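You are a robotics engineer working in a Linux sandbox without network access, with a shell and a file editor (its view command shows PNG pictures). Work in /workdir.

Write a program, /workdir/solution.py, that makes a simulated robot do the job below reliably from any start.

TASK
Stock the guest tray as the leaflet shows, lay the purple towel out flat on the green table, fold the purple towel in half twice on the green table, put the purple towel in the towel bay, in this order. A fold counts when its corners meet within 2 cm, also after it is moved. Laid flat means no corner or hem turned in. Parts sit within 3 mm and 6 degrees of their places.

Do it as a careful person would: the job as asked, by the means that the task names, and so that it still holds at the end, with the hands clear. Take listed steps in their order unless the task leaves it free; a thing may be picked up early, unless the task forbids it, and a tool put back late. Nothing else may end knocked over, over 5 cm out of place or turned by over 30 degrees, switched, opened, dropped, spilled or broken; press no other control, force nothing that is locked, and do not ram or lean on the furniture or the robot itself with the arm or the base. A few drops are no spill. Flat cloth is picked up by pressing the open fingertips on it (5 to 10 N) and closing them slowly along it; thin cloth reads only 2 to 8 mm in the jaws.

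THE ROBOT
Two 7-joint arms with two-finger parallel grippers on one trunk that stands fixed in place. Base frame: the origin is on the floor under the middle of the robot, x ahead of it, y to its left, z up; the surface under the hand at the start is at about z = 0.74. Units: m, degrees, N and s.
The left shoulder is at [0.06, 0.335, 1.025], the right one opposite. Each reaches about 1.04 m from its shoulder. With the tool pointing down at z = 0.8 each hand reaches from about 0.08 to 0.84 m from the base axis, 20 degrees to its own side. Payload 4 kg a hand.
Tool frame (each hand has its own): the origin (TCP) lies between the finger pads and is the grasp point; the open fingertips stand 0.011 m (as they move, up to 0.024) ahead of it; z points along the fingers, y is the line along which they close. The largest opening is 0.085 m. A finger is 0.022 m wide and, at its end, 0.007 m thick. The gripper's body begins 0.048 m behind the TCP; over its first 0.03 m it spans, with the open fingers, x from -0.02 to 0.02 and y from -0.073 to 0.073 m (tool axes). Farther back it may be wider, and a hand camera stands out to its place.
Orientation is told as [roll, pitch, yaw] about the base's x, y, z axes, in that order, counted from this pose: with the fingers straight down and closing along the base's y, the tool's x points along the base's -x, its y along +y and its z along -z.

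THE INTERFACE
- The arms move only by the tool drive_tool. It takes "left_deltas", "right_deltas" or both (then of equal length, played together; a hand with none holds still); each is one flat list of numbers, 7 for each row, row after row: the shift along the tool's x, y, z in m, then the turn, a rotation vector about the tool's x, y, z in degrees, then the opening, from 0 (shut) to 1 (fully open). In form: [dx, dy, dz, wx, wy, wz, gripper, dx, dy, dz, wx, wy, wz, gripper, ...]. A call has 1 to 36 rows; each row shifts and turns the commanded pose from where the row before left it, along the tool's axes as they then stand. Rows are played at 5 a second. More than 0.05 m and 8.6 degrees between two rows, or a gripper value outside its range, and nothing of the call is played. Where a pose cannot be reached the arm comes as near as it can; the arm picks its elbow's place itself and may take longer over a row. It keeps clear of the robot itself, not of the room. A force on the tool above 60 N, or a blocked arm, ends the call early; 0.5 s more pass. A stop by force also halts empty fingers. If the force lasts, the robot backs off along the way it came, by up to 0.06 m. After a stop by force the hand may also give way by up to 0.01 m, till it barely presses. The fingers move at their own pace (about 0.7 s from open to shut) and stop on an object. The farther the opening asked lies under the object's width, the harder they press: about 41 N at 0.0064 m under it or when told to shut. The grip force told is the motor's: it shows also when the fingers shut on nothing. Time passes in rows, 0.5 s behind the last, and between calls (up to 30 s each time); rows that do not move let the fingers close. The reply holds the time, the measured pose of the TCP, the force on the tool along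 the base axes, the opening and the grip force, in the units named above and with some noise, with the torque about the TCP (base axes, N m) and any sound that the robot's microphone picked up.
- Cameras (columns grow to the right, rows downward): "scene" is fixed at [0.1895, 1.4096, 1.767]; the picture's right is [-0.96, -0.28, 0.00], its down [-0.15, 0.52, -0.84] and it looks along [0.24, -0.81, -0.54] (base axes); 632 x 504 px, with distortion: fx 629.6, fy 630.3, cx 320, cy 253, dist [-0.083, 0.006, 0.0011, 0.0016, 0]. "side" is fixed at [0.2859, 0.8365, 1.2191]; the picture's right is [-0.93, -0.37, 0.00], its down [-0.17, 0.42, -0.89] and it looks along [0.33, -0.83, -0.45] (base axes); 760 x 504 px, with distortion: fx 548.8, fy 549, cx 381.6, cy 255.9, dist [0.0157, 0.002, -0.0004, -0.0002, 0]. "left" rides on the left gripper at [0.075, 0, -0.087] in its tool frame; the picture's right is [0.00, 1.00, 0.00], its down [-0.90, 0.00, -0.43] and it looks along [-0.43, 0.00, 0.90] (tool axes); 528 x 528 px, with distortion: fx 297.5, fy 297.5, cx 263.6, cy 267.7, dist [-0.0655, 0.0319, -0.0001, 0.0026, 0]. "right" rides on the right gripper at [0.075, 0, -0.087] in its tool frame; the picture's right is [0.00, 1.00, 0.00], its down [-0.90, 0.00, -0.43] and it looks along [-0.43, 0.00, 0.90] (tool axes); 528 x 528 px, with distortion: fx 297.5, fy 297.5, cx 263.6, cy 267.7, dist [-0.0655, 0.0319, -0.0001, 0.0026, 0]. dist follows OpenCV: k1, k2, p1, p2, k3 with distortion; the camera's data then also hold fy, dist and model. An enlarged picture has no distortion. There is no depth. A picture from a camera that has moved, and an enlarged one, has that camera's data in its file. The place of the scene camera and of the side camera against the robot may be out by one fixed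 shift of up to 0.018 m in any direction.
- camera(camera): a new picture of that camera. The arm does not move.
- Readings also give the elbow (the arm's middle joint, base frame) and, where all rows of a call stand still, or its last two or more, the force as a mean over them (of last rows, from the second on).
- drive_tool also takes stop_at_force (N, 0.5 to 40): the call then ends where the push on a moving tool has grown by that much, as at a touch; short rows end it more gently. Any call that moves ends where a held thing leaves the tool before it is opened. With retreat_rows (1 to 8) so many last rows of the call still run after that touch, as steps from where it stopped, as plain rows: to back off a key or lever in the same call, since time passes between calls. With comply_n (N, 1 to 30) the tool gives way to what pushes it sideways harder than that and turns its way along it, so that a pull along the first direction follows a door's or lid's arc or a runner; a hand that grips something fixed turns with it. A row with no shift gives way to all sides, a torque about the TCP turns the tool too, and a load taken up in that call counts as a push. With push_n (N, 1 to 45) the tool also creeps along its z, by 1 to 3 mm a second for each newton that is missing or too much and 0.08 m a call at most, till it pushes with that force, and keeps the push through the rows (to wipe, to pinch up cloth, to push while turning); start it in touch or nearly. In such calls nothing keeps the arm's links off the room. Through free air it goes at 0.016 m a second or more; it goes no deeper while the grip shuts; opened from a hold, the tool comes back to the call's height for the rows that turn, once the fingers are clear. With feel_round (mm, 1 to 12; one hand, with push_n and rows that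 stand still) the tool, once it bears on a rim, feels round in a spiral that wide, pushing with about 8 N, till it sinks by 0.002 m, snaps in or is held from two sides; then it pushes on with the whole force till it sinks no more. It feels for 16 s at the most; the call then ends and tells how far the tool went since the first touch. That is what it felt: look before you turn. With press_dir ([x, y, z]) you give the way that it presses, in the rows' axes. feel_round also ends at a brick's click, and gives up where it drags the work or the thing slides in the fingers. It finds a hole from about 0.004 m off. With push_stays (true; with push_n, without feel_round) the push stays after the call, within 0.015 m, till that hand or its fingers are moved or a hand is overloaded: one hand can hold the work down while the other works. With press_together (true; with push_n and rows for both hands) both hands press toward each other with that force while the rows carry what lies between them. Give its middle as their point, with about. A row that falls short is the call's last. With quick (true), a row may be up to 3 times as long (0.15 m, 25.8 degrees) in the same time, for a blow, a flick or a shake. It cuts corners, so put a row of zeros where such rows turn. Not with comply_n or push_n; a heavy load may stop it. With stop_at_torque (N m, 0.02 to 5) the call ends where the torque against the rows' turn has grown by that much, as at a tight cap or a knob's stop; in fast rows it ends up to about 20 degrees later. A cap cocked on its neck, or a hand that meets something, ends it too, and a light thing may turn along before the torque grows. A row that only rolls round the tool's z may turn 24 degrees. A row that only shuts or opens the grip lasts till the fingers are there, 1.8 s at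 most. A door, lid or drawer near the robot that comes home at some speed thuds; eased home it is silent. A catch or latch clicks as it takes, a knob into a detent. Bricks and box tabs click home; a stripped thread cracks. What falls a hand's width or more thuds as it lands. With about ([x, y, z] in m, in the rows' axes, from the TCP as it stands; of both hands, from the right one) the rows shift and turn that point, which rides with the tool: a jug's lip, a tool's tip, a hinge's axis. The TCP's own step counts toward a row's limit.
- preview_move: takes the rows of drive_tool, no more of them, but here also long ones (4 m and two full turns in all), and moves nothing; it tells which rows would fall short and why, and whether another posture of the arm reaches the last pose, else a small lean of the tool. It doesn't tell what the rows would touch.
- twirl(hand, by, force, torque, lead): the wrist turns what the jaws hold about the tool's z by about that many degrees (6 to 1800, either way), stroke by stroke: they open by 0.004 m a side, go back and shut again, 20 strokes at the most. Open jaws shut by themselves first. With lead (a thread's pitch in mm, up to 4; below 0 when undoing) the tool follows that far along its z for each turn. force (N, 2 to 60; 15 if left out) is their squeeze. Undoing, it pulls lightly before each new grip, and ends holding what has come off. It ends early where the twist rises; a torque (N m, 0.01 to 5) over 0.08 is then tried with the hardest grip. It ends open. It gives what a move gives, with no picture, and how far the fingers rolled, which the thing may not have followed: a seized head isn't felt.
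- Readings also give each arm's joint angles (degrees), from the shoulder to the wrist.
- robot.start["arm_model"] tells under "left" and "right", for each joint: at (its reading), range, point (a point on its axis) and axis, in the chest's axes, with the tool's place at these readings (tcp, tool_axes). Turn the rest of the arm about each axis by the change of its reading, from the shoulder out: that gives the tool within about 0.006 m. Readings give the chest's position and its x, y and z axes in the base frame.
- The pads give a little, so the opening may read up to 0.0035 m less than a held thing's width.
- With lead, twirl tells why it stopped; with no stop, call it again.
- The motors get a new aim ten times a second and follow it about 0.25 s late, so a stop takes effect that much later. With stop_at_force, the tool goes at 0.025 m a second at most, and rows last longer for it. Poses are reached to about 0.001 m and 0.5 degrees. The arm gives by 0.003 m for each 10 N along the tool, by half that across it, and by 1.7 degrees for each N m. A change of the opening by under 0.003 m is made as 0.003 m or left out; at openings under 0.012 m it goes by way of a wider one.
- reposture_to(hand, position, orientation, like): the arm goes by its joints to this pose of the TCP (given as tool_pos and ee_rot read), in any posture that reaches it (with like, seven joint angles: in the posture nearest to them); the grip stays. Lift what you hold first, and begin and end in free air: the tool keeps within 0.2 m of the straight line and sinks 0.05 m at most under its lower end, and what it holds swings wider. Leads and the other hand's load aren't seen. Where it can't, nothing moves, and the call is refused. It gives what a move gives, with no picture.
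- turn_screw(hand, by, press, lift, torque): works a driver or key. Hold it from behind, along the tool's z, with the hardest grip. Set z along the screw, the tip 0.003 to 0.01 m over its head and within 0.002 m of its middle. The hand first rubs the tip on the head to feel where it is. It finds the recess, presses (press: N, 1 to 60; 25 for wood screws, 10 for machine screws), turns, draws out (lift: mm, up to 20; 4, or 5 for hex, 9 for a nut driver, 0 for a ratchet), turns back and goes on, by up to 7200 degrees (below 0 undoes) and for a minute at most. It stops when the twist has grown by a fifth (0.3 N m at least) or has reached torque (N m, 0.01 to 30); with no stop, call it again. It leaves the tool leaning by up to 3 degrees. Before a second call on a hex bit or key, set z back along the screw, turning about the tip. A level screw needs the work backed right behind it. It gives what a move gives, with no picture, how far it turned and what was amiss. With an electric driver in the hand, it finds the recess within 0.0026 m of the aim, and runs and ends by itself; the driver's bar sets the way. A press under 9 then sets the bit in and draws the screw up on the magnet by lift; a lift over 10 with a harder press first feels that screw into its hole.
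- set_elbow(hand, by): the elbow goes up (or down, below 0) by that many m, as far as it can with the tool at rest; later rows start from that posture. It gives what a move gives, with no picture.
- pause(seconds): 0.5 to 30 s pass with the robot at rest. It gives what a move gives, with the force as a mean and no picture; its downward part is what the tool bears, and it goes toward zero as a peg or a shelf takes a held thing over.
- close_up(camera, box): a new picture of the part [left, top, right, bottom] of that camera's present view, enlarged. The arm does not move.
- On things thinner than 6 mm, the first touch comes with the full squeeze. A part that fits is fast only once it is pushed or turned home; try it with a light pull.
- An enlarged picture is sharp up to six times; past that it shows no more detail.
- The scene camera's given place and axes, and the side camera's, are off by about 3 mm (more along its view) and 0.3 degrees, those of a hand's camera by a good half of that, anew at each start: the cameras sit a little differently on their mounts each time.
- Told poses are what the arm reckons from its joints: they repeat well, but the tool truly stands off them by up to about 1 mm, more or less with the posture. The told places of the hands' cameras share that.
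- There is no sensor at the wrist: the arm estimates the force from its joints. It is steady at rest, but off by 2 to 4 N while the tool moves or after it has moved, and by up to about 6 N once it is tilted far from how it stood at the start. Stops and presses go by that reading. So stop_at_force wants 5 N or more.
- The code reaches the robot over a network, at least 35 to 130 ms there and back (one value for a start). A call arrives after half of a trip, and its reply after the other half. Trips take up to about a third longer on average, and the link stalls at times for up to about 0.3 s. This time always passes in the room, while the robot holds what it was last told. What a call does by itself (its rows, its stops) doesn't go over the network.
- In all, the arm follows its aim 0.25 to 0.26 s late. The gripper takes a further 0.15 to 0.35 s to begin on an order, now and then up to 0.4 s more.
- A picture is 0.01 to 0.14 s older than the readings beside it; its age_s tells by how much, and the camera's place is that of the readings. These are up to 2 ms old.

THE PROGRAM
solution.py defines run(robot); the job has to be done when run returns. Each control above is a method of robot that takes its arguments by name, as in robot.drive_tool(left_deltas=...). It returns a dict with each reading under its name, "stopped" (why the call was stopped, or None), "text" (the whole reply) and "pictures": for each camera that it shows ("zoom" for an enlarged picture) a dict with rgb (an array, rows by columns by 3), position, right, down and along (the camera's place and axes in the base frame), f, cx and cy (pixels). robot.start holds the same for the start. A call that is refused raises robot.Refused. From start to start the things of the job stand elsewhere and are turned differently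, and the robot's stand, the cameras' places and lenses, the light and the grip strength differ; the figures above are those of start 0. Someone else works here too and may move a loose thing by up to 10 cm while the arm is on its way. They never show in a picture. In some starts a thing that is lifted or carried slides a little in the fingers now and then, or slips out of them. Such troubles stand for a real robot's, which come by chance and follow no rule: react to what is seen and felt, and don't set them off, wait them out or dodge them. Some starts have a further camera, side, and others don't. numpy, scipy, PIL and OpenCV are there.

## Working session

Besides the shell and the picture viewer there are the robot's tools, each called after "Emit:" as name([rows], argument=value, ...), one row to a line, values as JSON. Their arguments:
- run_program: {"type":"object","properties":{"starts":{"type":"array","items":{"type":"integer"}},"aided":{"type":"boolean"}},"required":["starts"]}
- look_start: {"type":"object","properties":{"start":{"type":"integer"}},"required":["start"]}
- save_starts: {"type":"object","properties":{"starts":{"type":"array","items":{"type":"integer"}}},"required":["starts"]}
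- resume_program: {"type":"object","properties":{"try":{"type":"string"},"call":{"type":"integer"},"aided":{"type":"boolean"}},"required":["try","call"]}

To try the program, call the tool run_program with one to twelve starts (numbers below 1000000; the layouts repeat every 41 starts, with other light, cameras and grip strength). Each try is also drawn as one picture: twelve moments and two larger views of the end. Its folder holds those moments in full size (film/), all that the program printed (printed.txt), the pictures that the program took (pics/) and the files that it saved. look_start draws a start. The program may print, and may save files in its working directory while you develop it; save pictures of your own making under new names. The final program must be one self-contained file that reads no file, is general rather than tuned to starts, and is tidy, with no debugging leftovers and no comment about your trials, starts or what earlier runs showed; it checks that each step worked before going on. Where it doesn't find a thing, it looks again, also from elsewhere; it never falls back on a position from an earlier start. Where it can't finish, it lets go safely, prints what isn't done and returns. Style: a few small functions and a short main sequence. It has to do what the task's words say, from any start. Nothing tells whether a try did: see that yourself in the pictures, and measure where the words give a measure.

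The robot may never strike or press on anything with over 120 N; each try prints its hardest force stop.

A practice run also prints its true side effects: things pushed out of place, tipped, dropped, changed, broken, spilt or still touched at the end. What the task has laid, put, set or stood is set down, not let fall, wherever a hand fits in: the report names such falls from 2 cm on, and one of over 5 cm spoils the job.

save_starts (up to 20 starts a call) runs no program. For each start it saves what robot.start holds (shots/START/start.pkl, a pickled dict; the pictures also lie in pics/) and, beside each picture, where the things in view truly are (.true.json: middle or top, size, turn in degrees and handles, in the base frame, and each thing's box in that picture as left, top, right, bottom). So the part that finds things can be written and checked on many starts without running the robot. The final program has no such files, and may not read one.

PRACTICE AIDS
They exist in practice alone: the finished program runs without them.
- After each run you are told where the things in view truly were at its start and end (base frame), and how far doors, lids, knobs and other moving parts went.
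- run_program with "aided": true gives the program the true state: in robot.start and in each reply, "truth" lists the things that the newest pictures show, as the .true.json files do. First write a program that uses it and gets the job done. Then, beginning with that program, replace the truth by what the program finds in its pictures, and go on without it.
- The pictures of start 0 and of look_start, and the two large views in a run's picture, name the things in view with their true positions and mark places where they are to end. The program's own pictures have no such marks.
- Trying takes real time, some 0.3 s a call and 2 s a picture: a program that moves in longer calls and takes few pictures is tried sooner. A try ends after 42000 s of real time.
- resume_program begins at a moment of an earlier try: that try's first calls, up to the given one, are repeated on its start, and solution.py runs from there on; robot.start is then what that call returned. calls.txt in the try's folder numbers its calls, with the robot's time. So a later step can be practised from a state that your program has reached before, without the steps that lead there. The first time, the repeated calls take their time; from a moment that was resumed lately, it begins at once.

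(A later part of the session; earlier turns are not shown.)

Emit:
run_program(starts=[1366,1358,1363,1368,1346,1330,1337,1345,1334,1347,1338,1352], aided=false)

```text
start 1366: the program ran to its end; ended at 595 s after 308 calls; force stops 0; side effects: none; picture: runs/103_start1366/film.png
truly, at the start (base frame, m): guest tray middle [0.686, -0.429, 0.753], turned 78.0 degrees; green rinsing cup middle [0.351, 0.398, 0.782], turned 171.0 degrees; green cup lid middle [0.462, 0.383, 0.761], turned -93.0 degrees; shampoo bottle middle [0.688, 0.241, 0.783], turned 0.0 degrees; body wash bottle middle [0.556, 0.263, 0.79], turned -93.0 degrees; white soap dish middle [0.371, 0.283, 0.756], turned -18.0 degrees; yellow soap bar middle [0.477, 0.282, 0.759], turned -93.0 degrees; toothbrush box middle [0.638, 0.394, 0.827], turned -93.0 degrees; toothbrush box middle [0.635, 0.334, 0.827], turned -93.0 degrees; purple towel middle [0.582, -0.002, 0.754], its own corners [[0.696, 0.133, 0.743], [0.446, 0.155, 0.744], [0.48, -0.135, 0.743], [0.682, -0.166, 0.758]], 62% lying open; green table top [0.72, 0.0, 0.74], turned -90.0 degrees; towel bay top [0.755, -0.443, 0.745], turned 78.0 degrees; grey parts board middle [0.514, 0.325, 0.753], turned -93.0 degrees; leaflet middle [0.867, 0.029, 0.873], turned -77.0 degrees
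truly, at the end (base frame, m): guest tray middle [0.686, -0.428, 0.753], turned 78.0 degrees; green rinsing cup middle [0.541, -0.461, 0.791], turned -172.0 degrees; green cup lid middle [0.542, -0.461, 0.836], turned -104.0 degrees; shampoo bottle middle [0.625, -0.401, 0.788], turned 78.0 degrees; body wash bottle middle [0.637, -0.34, 0.788], turned 78.0 degrees; white soap dish middle [0.61, -0.471, 0.769], turned -102.0 degrees; yellow soap bar middle [0.611, -0.472, 0.776], turned -102.0 degrees; toothbrush box middle [0.562, -0.329, 0.825], turned -102.0 degrees; toothbrush box middle [0.55, -0.387, 0.825], turned -102.0 degrees; purple towel middle [0.755, -0.446, 0.76], its own corners [[0.821, -0.532, 0.758], [0.812, -0.531, 0.765], [0.815, -0.532, 0.748], [0.824, -0.529, 0.752]], 26% lying open; green table top [0.72, 0.0, 0.74], turned -90.0 degrees; towel bay top [0.755, -0.442, 0.745], turned 78.0 degrees; grey parts board middle [0.514, 0.325, 0.753], turned -93.0 degrees

start 1358: the program ran to its end; ended at 728 s after 378 calls; force stops 0; side effects: none; picture: runs/103_start1358/film.png
truly, at the start (base frame, m): guest tray middle [0.642, -0.515, 0.753], turned 14.0 degrees; green rinsing cup middle [0.568, 0.348, 0.784], turned -94.0 degrees; green cup lid middle [0.478, 0.355, 0.761], turned -94.0 degrees; shampoo bottle middle [0.639, 0.227, 0.79], turned -94.0 degrees; body wash bottle middle [0.569, 0.233, 0.79], turned -94.0 degrees; white soap dish middle [0.376, 0.197, 0.755], turned 112.0 degrees; yellow soap bar middle [0.491, 0.253, 0.759], turned -94.0 degrees; toothbrush box middle [0.654, 0.362, 0.827], turned -94.0 degrees; toothbrush box middle [0.65, 0.302, 0.827], turned -94.0 degrees; purple towel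 middle [0.581, -0.08, 0.754], its own corners [[0.712, 0.039, 0.743], [0.466, 0.093, 0.744], [0.463, -0.199, 0.743], [0.659, -0.255, 0.758]], 63% lying open; green table top [0.72, -0.05, 0.74], turned -90.0 degrees; towel bay top [0.659, -0.583, 0.745], turned 14.0 degrees; grey parts board middle [0.529, 0.296, 0.753], turned -94.0 degrees
truly, at the end (base frame, m): guest tray middle [0.643, -0.515, 0.753], turned 14.0 degrees; green rinsing cup middle [0.55, -0.4, 0.791], turned -91.0 degrees; green cup lid middle [0.551, -0.4, 0.836], turned -99.0 degrees; shampoo bottle middle [0.641, -0.448, 0.788], turned 15.0 degrees; body wash bottle middle [0.701, -0.433, 0.788], turned 15.0 degrees; white soap dish middle [0.57, -0.466, 0.769], turned 15.0 degrees; yellow soap bar middle [0.571, -0.466, 0.776], turned -166.0 degrees; toothbrush box middle [0.678, -0.36, 0.825], turned -166.0 degrees; toothbrush box middle [0.62, -0.375, 0.825], turned -165.0 degrees; purple towel middle [0.661, -0.595, 0.759], its own corners [[0.598, -0.684, 0.758], [0.595, -0.684, 0.764], [0.606, -0.679, 0.748], [0.604, -0.686, 0.753]], 26% lying open; green table top [0.72, -0.05, 0.74], turned -90.0 degrees; towel bay top [0.66, -0.583, 0.745], turned 14.0 degrees; grey parts board middle [0.529, 0.296, 0.753], turned -94.0 degrees
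Trouble: stopped in row 20 (left hand): the held thing left the tool; the commanded pose is now the measured one
Trouble: stopped in row 8 (right hand): the held thing left the tool; the commanded pose is now the measured one

start 1363: the program ran to its end; ended at 636 s after 301 calls; force stops 0; side effects: none; picture: runs/103_start1363/film.png
truly, at the start (base frame, m): guest tray middle [0.731, -0.587, 0.753], turned 29.0 degrees; green rinsing cup middle [0.409, 0.241, 0.784], turned 68.0 degrees; green cup lid middle [0.501, 0.226, 0.761], turned -89.0 degrees; shampoo bottle middle [0.674, 0.116, 0.79], turned -89.0 degrees; body wash bottle middle [0.604, 0.114, 0.79], turned -89.0 degrees; white soap dish middle [0.42, 0.127, 0.756], turned -46.0 degrees; yellow soap bar middle [0.524, 0.127, 0.759], turned -89.0 degrees; toothbrush box middle [0.675, 0.251, 0.827], turned -89.0 degrees; toothbrush box middle [0.677, 0.191, 0.827], turned -89.0 degrees; purple towel middle [0.646, -0.116, 0.754], its own corners [[0.778, 0.001, 0.743], [0.534, 0.058, 0.744], [0.526, -0.233, 0.743], [0.722, -0.293, 0.758]], 63% lying open; green table top [0.77, -0.15, 0.74], turned -90.0 degrees; towel bay top [0.765, -0.649, 0.745], turned 29.0 degrees
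truly, at the end (base frame, m): guest tray middle [0.731, -0.587, 0.753], turned 29.0 degrees; green rinsing cup middle [0.612, -0.499, 0.791], turned 64.0 degrees; green cup lid middle [0.613, -0.499, 0.836], turned -87.0 degrees; shampoo bottle middle [0.712, -0.522, 0.788], turned 31.0 degrees; body wash bottle middle [0.766, -0.493, 0.788], turned 29.0 degrees; white soap dish middle [0.649, -0.558, 0.769], turned -151.0 degrees; yellow soap bar middle [0.65, -0.558, 0.776], turned -151.0 degrees; toothbrush box middle [0.673, -0.457, 0.825], turned -151.0 degrees; toothbrush box middle [0.726, -0.428, 0.825], turned -151.0 degrees; purple towel middle [0.761, -0.649, 0.761], its own corners [[0.725, -0.75, 0.755], [0.726, -0.751, 0.763], [0.726, -0.737, 0.748], [0.734, -0.75, 0.751]], 26% lying open; green table top [0.77, -0.15, 0.74], turned -90.0 degrees; towel bay top [0.765, -0.648, 0.745], turned 29.0 degrees; grey parts board middle [0.557, 0.173, 0.753], turned -89.0 degrees

start 1368: the program ran to its end; ended at 659 s after 326 calls; force stops 0; side effects: none; picture: runs/103_start1368/film.png
truly, at the start (base frame, m): guest tray middle [0.744, -0.578, 0.753], turned 39.0 degrees; green rinsing cup middle [0.608, 0.287, 0.784], turned -90.0 degrees; green cup lid middle [0.518, 0.288, 0.761], turned -90.0 degrees; shampoo bottle middle [0.687, 0.171, 0.79], turned -90.0 degrees; body wash bottle middle [0.617, 0.172, 0.79], turned -90.0 degrees; white soap dish middle [0.407, 0.177, 0.754], turned 158.0 degrees; yellow soap bar middle [0.432, 0.306, 0.759], turned -104.0 degrees; toothbrush box middle [0.693, 0.306, 0.827], turned -90.0 degrees; toothbrush box middle [0.692, 0.246, 0.827], turned -90.0 degrees; purple towel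 middle [0.582, -0.121, 0.754], its own corners [[0.709, 0.002, 0.743], [0.462, 0.048, 0.744], [0.468, -0.244, 0.743], [0.666, -0.294, 0.758]], 62% lying open; green table top [0.77, -0.1, 0.74], turned -90.0 degrees; towel bay top [0.788, -0.633, 0.745], turned 39.0 degrees; grey parts board middle [0.572, 0.232, 0.753], turned -90.0 degrees
truly, at the end (base frame, m): guest tray middle [0.744, -0.577, 0.753], turned 39.0 degrees; green rinsing cup middle [0.612, -0.512, 0.791], turned -97.0 degrees; green cup lid middle [0.611, -0.512, 0.836], turned -90.0 degrees; shampoo bottle middle [0.714, -0.518, 0.788], turned 40.0 degrees; body wash bottle middle [0.762, -0.478, 0.788], turned 39.0 degrees; white soap dish middle [0.658, -0.563, 0.769], turned 40.0 degrees; yellow soap bar middle [0.658, -0.564, 0.776], turned -141.0 degrees; toothbrush box middle [0.664, -0.46, 0.825], turned -141.0 degrees; toothbrush box middle [0.71, -0.421, 0.825], turned -141.0 degrees; purple towel middle [0.781, -0.63, 0.759], its own corners [[0.763, -0.735, 0.759], [0.763, -0.732, 0.765], [0.773, -0.737, 0.748], [0.776, -0.74, 0.754]], 26% lying open; green table top [0.77, -0.1, 0.74], turned -90.0 degrees; towel bay top [0.788, -0.632, 0.745], turned 39.0 degrees; grey parts board middle [0.572, 0.232, 0.753], turned -90.0 degrees
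truly, parts that move: brown carton left bottom flap turns from 90 (shut) to 0 (open) degrees: 0 at the start, 0 to 0 on the way, 0 at the end; brown carton front bottom flap turns from 90 (shut) to 0 (open) degrees: 0 at the start, 0 to 0 on the way, 0 at the end; brown carton back bottom flap turns from 90 (shut) to 0 (open) degrees: 0 at the start, 0 to 0 on the way, 0 at the end; brown carton right bottom flap turns from 90 (shut) to 0 (open) degrees: -0 at the start, -0 to -0 on the way, -0 at the end

start 1346: the program ran to its end; ended at 729 s after 343 calls; force stops 0; side effects: none; picture: runs/103_start1346/film.png
truly, at the start (base frame, m): guest tray middle [0.713, -0.472, 0.753], turned -21.0 degrees; green rinsing cup middle [0.619, 0.408, 0.784], turned -95.0 degrees; green cup lid middle [0.529, 0.415, 0.761], turned -95.0 degrees; shampoo bottle middle [0.401, 0.25, 0.783], turned 98.0 degrees; body wash bottle middle [0.62, 0.292, 0.79], turned -95.0 degrees; white soap dish middle [0.414, 0.333, 0.754], turned -19.0 degrees; yellow soap bar middle [0.447, 0.429, 0.759], turned 78.0 degrees; toothbrush box middle [0.705, 0.421, 0.827], turned -95.0 degrees; toothbrush box middle [0.701, 0.361, 0.827], turned -95.0 degrees; purple towel middle [0.55, 0.012, 0.754], its own corners [[0.671, 0.14, 0.743], [0.423, 0.176, 0.744], [0.441, -0.116, 0.743], [0.641, -0.157, 0.758]], 62% lying open; green table top [0.77, 0.0, 0.74], turned -90.0 degrees; towel bay top [0.688, -0.538, 0.745], turned -21.0 degrees
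truly, at the end (base frame, m): guest tray middle [0.713, -0.472, 0.753], turned -21.0 degrees; green rinsing cup middle [0.703, -0.324, 0.791], turned -102.0 degrees; green cup lid middle [0.703, -0.324, 0.836], turned -102.0 degrees; shampoo bottle middle [0.749, -0.415, 0.788], turned -21.0 degrees; body wash bottle middle [0.807, -0.438, 0.788], turned -20.0 degrees; white soap dish middle [0.682, -0.389, 0.769], turned -20.0 degrees; yellow soap bar middle [0.681, -0.39, 0.776], turned 159.0 degrees; toothbrush box middle [0.774, -0.344, 0.825], turned -21.0 degrees; toothbrush box middle [0.83, -0.366, 0.825], turned 159.0 degrees; purple towel middle [0.684, -0.539, 0.759], its own corners [[0.582, -0.58, 0.758], [0.591, -0.577, 0.767], [0.583, -0.576, 0.748], [0.583, -0.573, 0.753]], 26% lying open; green table top [0.77, 0.0, 0.74], turned -90.0 degrees; towel bay top [0.688, -0.538, 0.745], turned -21.0 degrees; grey parts board middle [0.58, 0.356, 0.753], turned -95.0 degrees
Trouble: the cup is no longer where it was

start 1330: the program ran to its end; ended at 783 s after 377 calls; force stops 0; side effects: none; picture: runs/103_start1330/film.png
truly, at the start (base frame, m): guest tray middle [0.662, -0.374, 0.753], turned -19.0 degrees; green rinsing cup middle [0.62, 0.43, 0.784], turned -95.0 degrees; green cup lid middle [0.53, 0.438, 0.761], turned -95.0 degrees; shampoo bottle middle [0.689, 0.308, 0.79], turned -95.0 degrees; body wash bottle middle [0.464, 0.324, 0.79], turned 55.0 degrees; white soap dish middle [0.449, 0.475, 0.756], turned 178.0 degrees; yellow soap bar middle [0.541, 0.336, 0.759], turned -95.0 degrees; toothbrush box middle [0.706, 0.442, 0.827], turned -95.0 degrees; toothbrush box middle [0.701, 0.382,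 0.827], turned -95.0 degrees; purple towel middle [0.591, 0.07, 0.754], its own corners [[0.755, 0.137, 0.743], [0.543, 0.272, 0.744], [0.439, -0.001, 0.743], [0.605, -0.121, 0.758]], 63% lying open; green table top [0.77, 0.05, 0.74], turned -90.0 degrees; towel bay top [0.64, -0.44, 0.745], turned -19.0 degrees; grey parts board middle [0.58, 0.378, 0.753], turned -95.0 degrees; dried plum tin middle [0.463, -0.14, 0.561], turned -90.0 degrees
truly, at the end (base frame, m): guest tray middle [0.662, -0.374, 0.753], turned -19.0 degrees; green rinsing cup middle [0.647, -0.226, 0.791], turned -107.0 degrees; green cup lid middle [0.648, -0.226, 0.836], turned -98.0 degrees; shampoo bottle middle [0.698, -0.316, 0.788], turned -18.0 degrees; body wash bottle middle [0.755, -0.335, 0.788], turned -20.0 degrees; white soap dish middle [0.629, -0.292, 0.769], turned 161.0 degrees; yellow soap bar middle [0.629, -0.294, 0.776], turned -19.0 degrees; toothbrush box middle [0.72, -0.243, 0.825], turned -19.0 degrees; toothbrush box middle [0.777, -0.262, 0.825], turned 161.0 degrees; purple towel middle [0.636, -0.447, 0.761], its own corners [[0.542, -0.489, 0.751], [0.55, -0.494, 0.767], [0.543, -0.509, 0.748], [0.54, -0.473, 0.755]], 25% lying open; green table top [0.77, 0.05, 0.74], turned -90.0 degrees; towel bay top [0.64, -0.44, 0.745], turned -19.0 degrees; grey parts board middle [0.58, 0.378, 0.753], turned -95.0 degrees
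truly, parts that move: brown carton left bottom flap turns from 90 (shut) to 0 (open) degrees: 0 at the start, 0 to 0 on the way, 0 at the end; brown carton front bottom flap turns from 90 (shut) to 0 (open) degrees: 0 at the start, 0 to 0 on the way, 0 at the end; brown carton right bottom flap turns from 90 (shut) to 0 (open) degrees: -0 at the start, -0 to -0 on the way, -0 at the end; brown carton back bottom flap turns from 90 (shut) to 0 (open) degrees: 0 at the start, 0 to 0 on the way, 0 at the end
Trouble: stopped in row 8 (right hand): the held thing left the tool; the commanded pose is now the measured one
Trouble: stopped in row 5 (right hand): the held thing left the tool; the commanded pose is now the measured one

start 1337: the program ran to its end; ended at 589 s after 287 calls; force stops 0; side effects: none; picture: runs/103_start1337/film.png
truly, at the start (base frame, m): guest tray middle [0.48, -0.554, 0.753], turned -26.0 degrees; green rinsing cup middle [0.492, 0.217, 0.784], turned -94.0 degrees; green cup lid middle [0.402, 0.224, 0.761], turned -94.0 degrees; shampoo bottle middle [0.563, 0.096, 0.79], turned -94.0 degrees; body wash bottle middle [0.494, 0.102, 0.79], turned -94.0 degrees; white soap dish middle [0.322, 0.13, 0.756], turned -51.0 degrees; yellow soap bar middle [0.324, 0.252, 0.759], turned -52.0 degrees; toothbrush box middle [0.578, 0.231, 0.827], turned -94.0 degrees; toothbrush box middle [0.574, 0.171, 0.827], turned -94.0 degrees; purple towel middle [0.532, -0.125, 0.754], its own corners [[0.665, -0.008, 0.743], [0.42, 0.05, 0.744], [0.412, -0.242, 0.743], [0.607, -0.302, 0.758]], 62% lying open; green table top [0.67, -0.15, 0.74], turned -90.0 degrees; towel bay top [0.45, -0.617, 0.745], turned -26.0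 degrees; grey parts board middle [0.453, 0.165, 0.753], turned -94.0 degrees; leaflet middle [0.853, -0.273, 0.873], turned -88.0 degrees
truly, at the end (base frame, m): guest tray middle [0.48, -0.554, 0.753], turned -26.0 degrees; green rinsing cup middle [0.483, -0.406, 0.791], turned -100.0 degrees; green cup lid middle [0.483, -0.406, 0.836], turned -109.0 degrees; shampoo bottle middle [0.522, -0.501, 0.788], turned -25.0 degrees; body wash bottle middle [0.577, -0.527, 0.788], turned -26.0 degrees; white soap dish middle [0.457, -0.469, 0.769], turned -25.0 degrees; yellow soap bar middle [0.456, -0.47, 0.776], turned -26.0 degrees; toothbrush box middle [0.553, -0.431, 0.825], turned -26.0 degrees; toothbrush box middle [0.607, -0.458, 0.825], turned -26.0 degrees; purple towel middle [0.442, -0.624, 0.759], its own corners [[0.336, -0.658, 0.758], [0.342, -0.645, 0.769], [0.337, -0.649, 0.748], [0.339, -0.647, 0.755]], 26% lying open; green table top [0.67, -0.15, 0.74], turned -90.0 degrees; towel bay top [0.45, -0.617, 0.745], turned -26.0 degrees; grey parts board middle [0.453, 0.165, 0.753], turned -94.0 degrees
truly, parts that move: brown carton left bottom flap turns from 90 (shut) to 0 (open) degrees: 0 at the start, 0 to 0 on the way, 0 at the end; brown carton front bottom flap turns from 90 (shut) to 0 (open) degrees: 0 at the start, 0 to 0 on the way, 0 at the end; brown carton back bottom flap turns from 90 (shut) to 0 (open) degrees: 0 at the start, 0 to 0 on the way, 0 at the end; brown carton right bottom flap turns from 90 (shut) to 0 (open) degrees: -0 at the start, -0 to -0 on the way, -0 at the end

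start 1345: the program ran to its end; ended at 869 s after 433 calls; force stops 0; side effects: none; picture: runs/103_start1345/film.png
truly, at the start (base frame, m): guest tray middle [0.625, -0.577, 0.753], turned -22.0 degrees; green rinsing cup middle [0.595, 0.245, 0.784], turned -87.0 degrees; green cup lid middle [0.431, 0.294, 0.759], turned -59.0 degrees; shampoo bottle middle [0.681, 0.134, 0.79], turned -87.0 degrees; body wash bottle middle [0.611, 0.131, 0.79], turned -87.0 degrees; white soap dish middle [0.405, 0.175, 0.755], turned -173.0 degrees; yellow soap bar middle [0.53, 0.142, 0.759], turned -87.0 degrees; toothbrush box middle [0.679, 0.269, 0.827], turned -87.0 degrees; toothbrush box middle [0.682, 0.209, 0.827], turned -87.0 degrees; purple towel middle [0.59, -0.144, 0.754], its own corners [[0.7, -0.006, 0.743], [0.449, 0.009, 0.744], [0.492, -0.28, 0.743], [0.695, -0.305, 0.758]], 62% lying open; green table top [0.77, -0.15, 0.74], turned -90.0 degrees; towel bay top [0.6, -0.642, 0.745], turned -22.0 degrees; grey parts board middle [0.563, 0.189, 0.753], turned -87.0 degrees
truly, at the end (base frame, m): guest tray middle [0.625, -0.577, 0.753], turned -22.0 degrees; green rinsing cup middle [0.618, -0.428, 0.791], turned -96.0 degrees; green cup lid middle [0.619, -0.428, 0.836], turned -70.0 degrees; shampoo bottle middle [0.664, -0.521, 0.788], turned -21.0 degrees; body wash bottle middle [0.72, -0.544, 0.788], turned -23.0 degrees; white soap dish middle [0.596, -0.494, 0.769], turned -22.0 degrees; yellow soap bar middle [0.596, -0.495, 0.776], turned -22.0 degrees; toothbrush box middle [0.69, -0.449, 0.825], turned -22.0 degrees; toothbrush box middle [0.745, -0.472, 0.825], turned 158.0 degrees; purple towel middle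 [0.598, -0.645, 0.759], its own corners [[0.648, -0.741, 0.757], [0.638, -0.743, 0.766], [0.635, -0.741, 0.748], [0.643, -0.743, 0.752]], 27% lying open; green table top [0.77, -0.15, 0.74], turned -90.0 degrees; towel bay top [0.599, -0.642, 0.745], turned -22.0 degrees; grey parts board middle [0.563, 0.189, 0.753], turned -87.0 degrees
Trouble: stopped in row 5 (right hand): the held thing left the tool; the commanded pose is now the measured one
Trouble: the soap dish does not sit in its place
Trouble: stopped in row 8 (right hand): the held thing left the tool; the commanded pose is now the measured one

start 1334: the program ran to its end; ended at 704 s after 351 calls; force stops 0; side effects: none; picture: runs/103_start1334/film.png
truly, at the start (base frame, m): guest tray middle [0.551, -0.54, 0.753], turned -63.0 degrees; green rinsing cup middle [0.514, 0.298, 0.784], turned -95.0 degrees; green cup lid middle [0.424, 0.306, 0.761], turned -95.0 degrees; shampoo bottle middle [0.359, 0.235, 0.79], turned 139.0 degrees; body wash bottle middle [0.513, 0.183, 0.79], turned -95.0 degrees; white soap dish middle [0.337, 0.148, 0.755], turned -58.0 degrees; yellow soap bar middle [0.435, 0.205, 0.759], turned -95.0 degrees; toothbrush box middle [0.6, 0.31, 0.827], turned -95.0 degrees; toothbrush box middle [0.595, 0.25, 0.827], turned -95.0 degrees; purple towel middle [0.511, -0.1, 0.754], its own corners [[0.647, 0.015, 0.743], [0.403, 0.078, 0.744], [0.388, -0.214, 0.743], [0.583, -0.277, 0.758]], 63% lying open; green table top [0.67, -0.1, 0.74], turned -90.0 degrees; towel bay top [0.489, -0.572, 0.745], turned -63.0 degrees; grey parts board middle [0.474, 0.246, 0.753], turned -95.0 degrees; leaflet middle [0.837, -0.031, 0.873], turned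 -101.0 degrees
truly, at the end (base frame, m): guest tray middle [0.551, -0.54, 0.753], turned -63.0 degrees; green rinsing cup middle [0.643, -0.423, 0.791], turned -119.0 degrees; green cup lid middle [0.643, -0.423, 0.836], turned -117.0 degrees; shampoo bottle middle [0.617, -0.522, 0.788], turned -62.0 degrees; body wash bottle middle [0.645, -0.577, 0.788], turned -62.0 degrees; white soap dish middle [0.584, -0.458, 0.769], turned 117.0 degrees; yellow soap bar middle [0.584, -0.458, 0.776], turned -63.0 degrees; toothbrush box middle [0.711, -0.538, 0.825], turned 117.0 degrees; toothbrush box middle [0.683, -0.485, 0.825], turned -63.0 degrees; purple towel middle [0.489, -0.578, 0.758], its own corners [[0.46, -0.686, 0.756], [0.447, -0.678, 0.764], [0.455, -0.677, 0.748], [0.451, -0.676, 0.754]], 27% lying open; green table top [0.67, -0.1, 0.74], turned -90.0 degrees; towel bay top [0.489, -0.572, 0.745], turned -63.0 degrees; grey parts board middle [0.474, 0.247, 0.753], turned -95.0 degrees
Trouble: stopped in row 15 (left hand): the held thing left the tool; the commanded pose is now the measured one

start 1347: the program ran to its end; ended at 789 s after 415 calls; force stops 0; side effects: none; picture: runs/103_start1347/film.png
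truly, at the start (base frame, m): guest tray middle [0.745, -0.462, 0.753], turned 106.0 degrees; green rinsing cup middle [0.412, 0.356, 0.784], turned -70.0 degrees; green cup lid middle [0.499, 0.355, 0.761], turned -87.0 degrees; shampoo bottle middle [0.675, 0.248, 0.79], turned -87.0 degrees; body wash bottle middle [0.605, 0.245, 0.79], turned -87.0 degrees; white soap dish middle [0.434, 0.249, 0.756], turned 37.0 degrees; yellow soap bar middle [0.524, 0.256, 0.759], turned -87.0 degrees; toothbrush box middle [0.673, 0.383, 0.827], turned -87.0 degrees; toothbrush box middle [0.676, 0.323, 0.827], turned -87.0 degrees; purple towel middle [0.568, -0.036, 0.754], its own corners [[0.662, 0.114, 0.743], [0.411, 0.1, 0.744], [0.486, -0.182, 0.743], [0.69, -0.184, 0.758]], 63% lying open; green table top [0.77, -0.05, 0.74], turned -90.0 degrees; towel bay top [0.812, -0.442, 0.745], turned 106.0 degrees; grey parts board middle [0.557, 0.303, 0.753], turned -87.0 degrees; leaflet middle [0.897, 0.062, 0.873], turned -86.0 degrees
truly, at the end (base frame, m): guest tray middle [0.744, -0.461, 0.753], turned 106.0 degrees; green rinsing cup middle [0.633, -0.559, 0.791], turned -70.0 degrees; green cup lid middle [0.633, -0.558, 0.836], turned -80.0 degrees; shampoo bottle middle [0.678, -0.467, 0.788], turned 107.0 degrees; body wash bottle middle [0.659, -0.407, 0.788], turned 106.0 degrees; white soap dish middle [0.697, -0.536, 0.769], turned -73.0 degrees; yellow soap bar middle [0.699, -0.536, 0.776], turned -74.0 degrees; toothbrush box middle [0.588, -0.433, 0.825], turned -74.0 degrees; toothbrush box middle [0.605, -0.49, 0.825], turned -74.0 degrees; purple towel middle [0.81, -0.448, 0.758], its own corners [[0.756, -0.546, 0.758], [0.758, -0.54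, 0.768], [0.755, -0.541, 0.748], [0.764, -0.543, 0.753]], 26% lying open; green table top [0.77, -0.05, 0.74], turned -90.0 degrees; towel bay top [0.812, -0.442, 0.745], turned 106.0 degrees; grey parts board middle [0.557, 0.303, 0.753], turned -87.0 degrees
Trouble: the soap dish does not sit in its place
Trouble: stopped in row 8 (right hand): the held thing left the tool; the commanded pose is now the measured one

start 1338: the program ran to its end; ended at 757 s after 335 calls; force stops 0; side effects: none; picture: runs/103_start1338/film.png
truly, at the start (base frame, m): guest tray middle [0.502, -0.534, 0.753], turned -32.0 degrees; green rinsing cup middle [0.453, 0.31, 0.784], turned -90.0 degrees; green cup lid middle [0.363, 0.311, 0.761], turned -90.0 degrees; shampoo bottle middle [0.532, 0.194, 0.79], turned -90.0 degrees; body wash bottle middle [0.462, 0.195, 0.79], turned -90.0 degrees; white soap dish middle [0.27, 0.297, 0.756], turned 31.0 degrees; yellow soap bar middle [0.301, 0.146, 0.758], turned -143.0 degrees; toothbrush box middle [0.538, 0.329, 0.827], turned -90.0 degrees; toothbrush box middle [0.538, 0.269, 0.827], turned -90.0 degrees; purple towel middle [0.475, -0.119, 0.754], its own corners [[0.584, 0.02, 0.743], [0.333, 0.032, 0.744], [0.378, -0.256, 0.743], [0.581, -0.279, 0.758]], 63% lying open; green table top [0.62, -0.1, 0.74], turned -90.0 degrees; towel bay top [0.465, -0.593, 0.745], turned -32.0 degrees; grey parts board middle [0.418, 0.255, 0.753], turned -90.0 degrees
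truly, at the end (base frame, m): guest tray middle [0.501, -0.534, 0.753], turned -32.0 degrees; green rinsing cup middle [0.518, -0.387, 0.791], turned -93.0 degrees; green cup lid middle [0.519, -0.387, 0.836], turned -93.0 degrees; shampoo bottle middle [0.532, 0.194, 0.79], turned -90.0 degrees; body wash bottle middle [0.462, 0.195, 0.79], turned -90.0 degrees; white soap dish middle [0.486, -0.448, 0.769], turned -31.0 degrees; yellow soap bar middle [0.486, -0.45, 0.783], turned 149.0 degrees; toothbrush box middle [0.586, -0.419, 0.825], turned -32.0 degrees; toothbrush box middle [0.636, -0.45, 0.825], turned 149.0 degrees; purple towel middle [0.475, -0.119, 0.754], its own corners [[0.584, 0.02, 0.743], [0.333, 0.032, 0.744], [0.378, -0.256, 0.743], [0.581, -0.279, 0.758]], 63% lying open; green table top [0.62, -0.1, 0.74], turned -90.0 degrees; towel bay top [0.465, -0.593, 0.745], turned -32.0 degrees; grey parts board middle [0.418, 0.255, 0.753], turned -90.0 degrees
Trouble: the soap does not sit in its place
Trouble: the soap lies otherwise than it seemed
Trouble: neither hand can get at the soap
Trouble: neither hand can get at the soap
Trouble: neither hand can get at the soap
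Trouble: neither hand can get at the soap
Trouble: neither hand can get at the soap
Trouble: neither hand can get at the soap
Trouble: the soap is not to be seen
Trouble: the soap is not to be seen
Trouble: the soap is not to be seen
Trouble: the soap is not to be seen
Stopped (too many attempts). Not done: seat the soap; seat the shampoo; seat the body wash; lay the towel flat and fold it; fold the towel again; put the towel in the bay

start 1352: the program ran to its end; ended at 564 s after 307 calls; force stops 0; side effects: none; picture: runs/103_start1352/film.png
truly, at the start (base frame, m): guest tray middle [0.732, -0.438, 0.753], turned 105.0 degrees; green rinsing cup middle [0.605, 0.321, 0.784], turned -92.0 degrees; green cup lid middle [0.429, 0.354, 0.761], turned -147.0 degrees; shampoo bottle middle [0.682, 0.204, 0.79], turned -92.0 degrees; body wash bottle middle [0.612, 0.206, 0.79], turned -92.0 degrees; white soap dish middle [0.413, 0.214, 0.755], turned -24.0 degrees; yellow soap bar middle [0.532, 0.223, 0.759], turned -92.0 degrees; toothbrush box middle [0.691, 0.338, 0.827], turned -92.0 degrees; toothbrush box middle [0.689, 0.278, 0.827], turned -92.0 degrees; purple towel middle [0.633, -0.009, 0.754], its own corners [[0.771, 0.102, 0.743], [0.523, 0.167, 0.75], [0.508, -0.121, 0.743], [0.7, -0.189, 0.758]], 62% lying open; green table top [0.77, -0.05, 0.74], turned -90.0 degrees; towel bay top [0.8, -0.42, 0.745], turned 105.0 degrees; grey parts board middle [0.568, 0.267, 0.753], turned -92.0 degrees; dried plum tin middle [0.463, -0.24, 0.561], turned -90.0 degrees
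truly, at the end (base frame, m): guest tray middle [0.732, -0.438, 0.753], turned 105.0 degrees; green rinsing cup middle [0.617, -0.531, 0.791], turned -102.0 degrees; green cup lid middle [0.617, -0.531, 0.836], turned -147.0 degrees; shampoo bottle middle [0.664, -0.441, 0.788], turned 105.0 degrees; body wash bottle middle [0.649, -0.382, 0.788], turned 105.0 degrees; white soap dish middle [0.682, -0.511, 0.769], turned -76.0 degrees; yellow soap bar middle [0.683, -0.51, 0.776], turned -76.0 degrees; toothbrush box middle [0.577, -0.404, 0.825], turned -75.0 degrees; toothbrush box middle [0.591, -0.463, 0.825], turned -75.0 degrees; purple towel middle [0.795, -0.422, 0.759], its own corners [[0.738, -0.518, 0.758], [0.74, -0.511, 0.765], [0.738, -0.506, 0.748], [0.74, -0.514, 0.753]], 26% lying open; green table top [0.77, -0.05, 0.74], turned -90.0 degrees; towel bay top [0.8, -0.42, 0.745], turned 105.0 degrees; grey parts board middle [0.568, 0.267, 0.753], turned -92.0 degrees
truly, parts that move: brown carton left bottom flap turns from 90 (shut) to 0 (open) degrees: 0 at the start, 0 to 0 on the way, 0 at the end; brown carton front bottom flap turns from 90 (shut) to 0 (open) degrees: 0 at the start, 0 to 0 on the way, 0 at the end; brown carton back bottom flap turns from 90 (shut) to 0 (open) degrees: 0 at the start, 0 to 0 on the way, 0 at the end; brown carton right bottom flap turns from 90 (shut) to 0 (open) degrees: -0 at the start, -0 to -0 on the way, -0 at the end
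```

```bash
cd /workdir; ls; cat build.sh; wc -l src/*.py solution.py; ls runs | tail -30; ls runs/103_start1338 runs/103_start1338/pics; cat runs/103_start1338/printed.txt
```

```text
build.sh
dev
final_044.py
final_056.py
final_072.py
final_099.py
final_102.py
final_103.py
pics
runs
shots
solution.py
src
src_034
src_035
src_036
src_037
src_040
src_041
src_042
src_044
src_050
src_052
src_056
src_062
src_067
src_071
src_072
src_081
src_084
src_086_tuck
src_099
src_102
src_103
start0
view
#!/bin/bash
# dev build: all sources; "./build.sh final" strips the dev lines and files
cd /workdir
if [ "$1" = final ]; then cat $(ls src/*.py | grep -v '/y_') | grep -v '#dev$' > solution.py; else cat src/*.py > solution.py; fi
python3 -c "import solution" && wc -l solution.py
   108 src/a_geometry.py
   169 src/b_motion.py
   112 src/c_shapes.py
   350 src/d_vision.py
   231 src/e_scene.py
   260 src/f_planning.py
   353 src/g_parts.py
   507 src/h_towel.py
    74 src/y_dev.py
    29 src/y_trial.py
     6 src/y_var.py
    64 src/z_main.py
  2090 solution.py
  4353 total
099_start1313
099_start1314
099_start1315
099_start1316
100_start1095
101_start1095
102_start1317
102_start1318
102_start1319
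102_start1320
102_start1321
102_start1322
102_start1323
102_start1324
102_start1325
102_start1326
102_start1327
102_start1341
103_start1330
103_start1334
103_start1337
103_start1338
103_start1345
103_start1346
103_start1347
103_start1352
103_start1358
103_start1363
103_start1366
103_start1368
runs/103_start1338:
calls.txt
film
film.png
pics
printed.txt
solution.py

runs/103_start1338/pics:
000_left.json
000_left.png
000_right.json
000_right.png
000_scene.json
000_scene.png
000_side.json
000_side.png
006_left.json
006_left.png
007_right.json
007_right.png
011_left.json
011_left.png
012_right.json
012_right.png
015_left.json
015_left.png
016_right.json
016_right.png
020_left.json
020_left.png
027_left.json
027_left.png
035_right.json
035_right.png
042_right.json
042_right.png
044_right.json
044_right.png
051_right.json
051_right.png
053_right.json
053_right.png
057_left.json
057_left.png
064_left.json
064_left.png
072_right.json
072_right.png
078_right.json
078_right.png
080_right.json
080_right.png
087_right.json
087_right.png
089_right.json
089_right.png
093_left.json
093_left.png
099_left.json
099_left.png
106_right.json
106_right.png
112_right.json
112_right.png
115_right.json
115_right.png
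122_right.json
122_right.png
124_right.json
124_right.png
128_left.json
128_left.png
133_left.json
133_left.png
140_right.json
140_right.png
147_right.json
147_right.png
149_right.json
149_right.png
156_right.json
156_right.png
158_right.json
158_right.png
162_left.json
162_left.png
168_left.json
168_left.png
174_right.json
174_right.png
180_right.json
180_right.png
182_right.json
182_right.png
189_right.json
189_right.png
191_right.json
191_right.png
193_right.json
193_right.png
200_right.json
200_right.png
202_right.json
202_right.png
209_right.json
209_right.png
211_right.json
211_right.png
218_left.json
218_left.png
219_right.json
219_right.png
222_left.json
222_left.png
223_right.json
223_right.png
226_left.json
226_left.png
227_right.json
227_right.png
231_right.json
231_right.png
237_left.json
237_left.png
238_right.json
238_right.png
241_left.json
241_left.png
242_right.json
242_right.png
245_left.json
245_left.png
246_right.json
246_right.png
252_left.json
252_left.png
253_right.json
253_right.png
256_left.json
256_left.png
257_right.json
257_right.png
260_left.json
260_left.png
261_right.json
261_right.png
267_left.json
267_left.png
268_right.json
268_right.png
271_left.json
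271_left.png
272_right.json
272_right.png
275_left.json
275_left.png
276_right.json
276_right.png
280_left.json
280_left.png
281_right.json
281_right.png
284_left.json
284_left.png
285_right.json
285_right.png
288_left.json
288_left.png
289_right.json
289_right.png
295_left.json
295_left.png
296_right.json
296_right.png
299_left.json
299_left.png
300_right.json
300_right.png
303_left.json
303_left.png
304_right.json
304_right.png
310_left.json
310_left.png
311_right.json
311_right.png
314_left.json
314_left.png
315_right.json
315_right.png
318_left.json
318_left.png
319_right.json
319_right.png
325_left.json
325_left.png
326_right.json
326_right.png
329_left.json
329_left.png
330_right.json
330_right.png
333_left.json
333_left.png
334_right.json
334_right.png
338_left.json
338_left.png
339_right.json
339_right.png
342_left.json
342_left.png
343_right.json
343_right.png
346_left.json
346_left.png
347_right.json
347_right.png
353_left.json
353_left.png
354_right.json
354_right.png
357_left.json
357_left.png
358_right.json
358_right.png
361_left.json
361_left.png
362_right.json
362_right.png
368_left.json
368_left.png
369_right.json
369_right.png
372_left.json
372_left.png
373_right.json
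373_right.png
376_left.json
376_left.png
377_right.json
377_right.png
Trouble: the soap does not sit in its place
Trouble: the soap lies otherwise than it seemed
Trouble: neither hand can get at the soap
Trouble: neither hand can get at the soap
Trouble: neither hand can get at the soap
Trouble: neither hand can get at the soap
Trouble: neither hand can get at the soap
Trouble: neither hand can get at the soap
Trouble: the soap is not to be seen
Trouble: the soap is not to be seen
Trouble: the soap is not to be seen
Trouble: the soap is not to be seen
Stopped (too many attempts). Not done: seat the soap; seat the shampoo; seat the body wash; lay the towel flat and fold it; fold the towel again; put the towel in the bay
```

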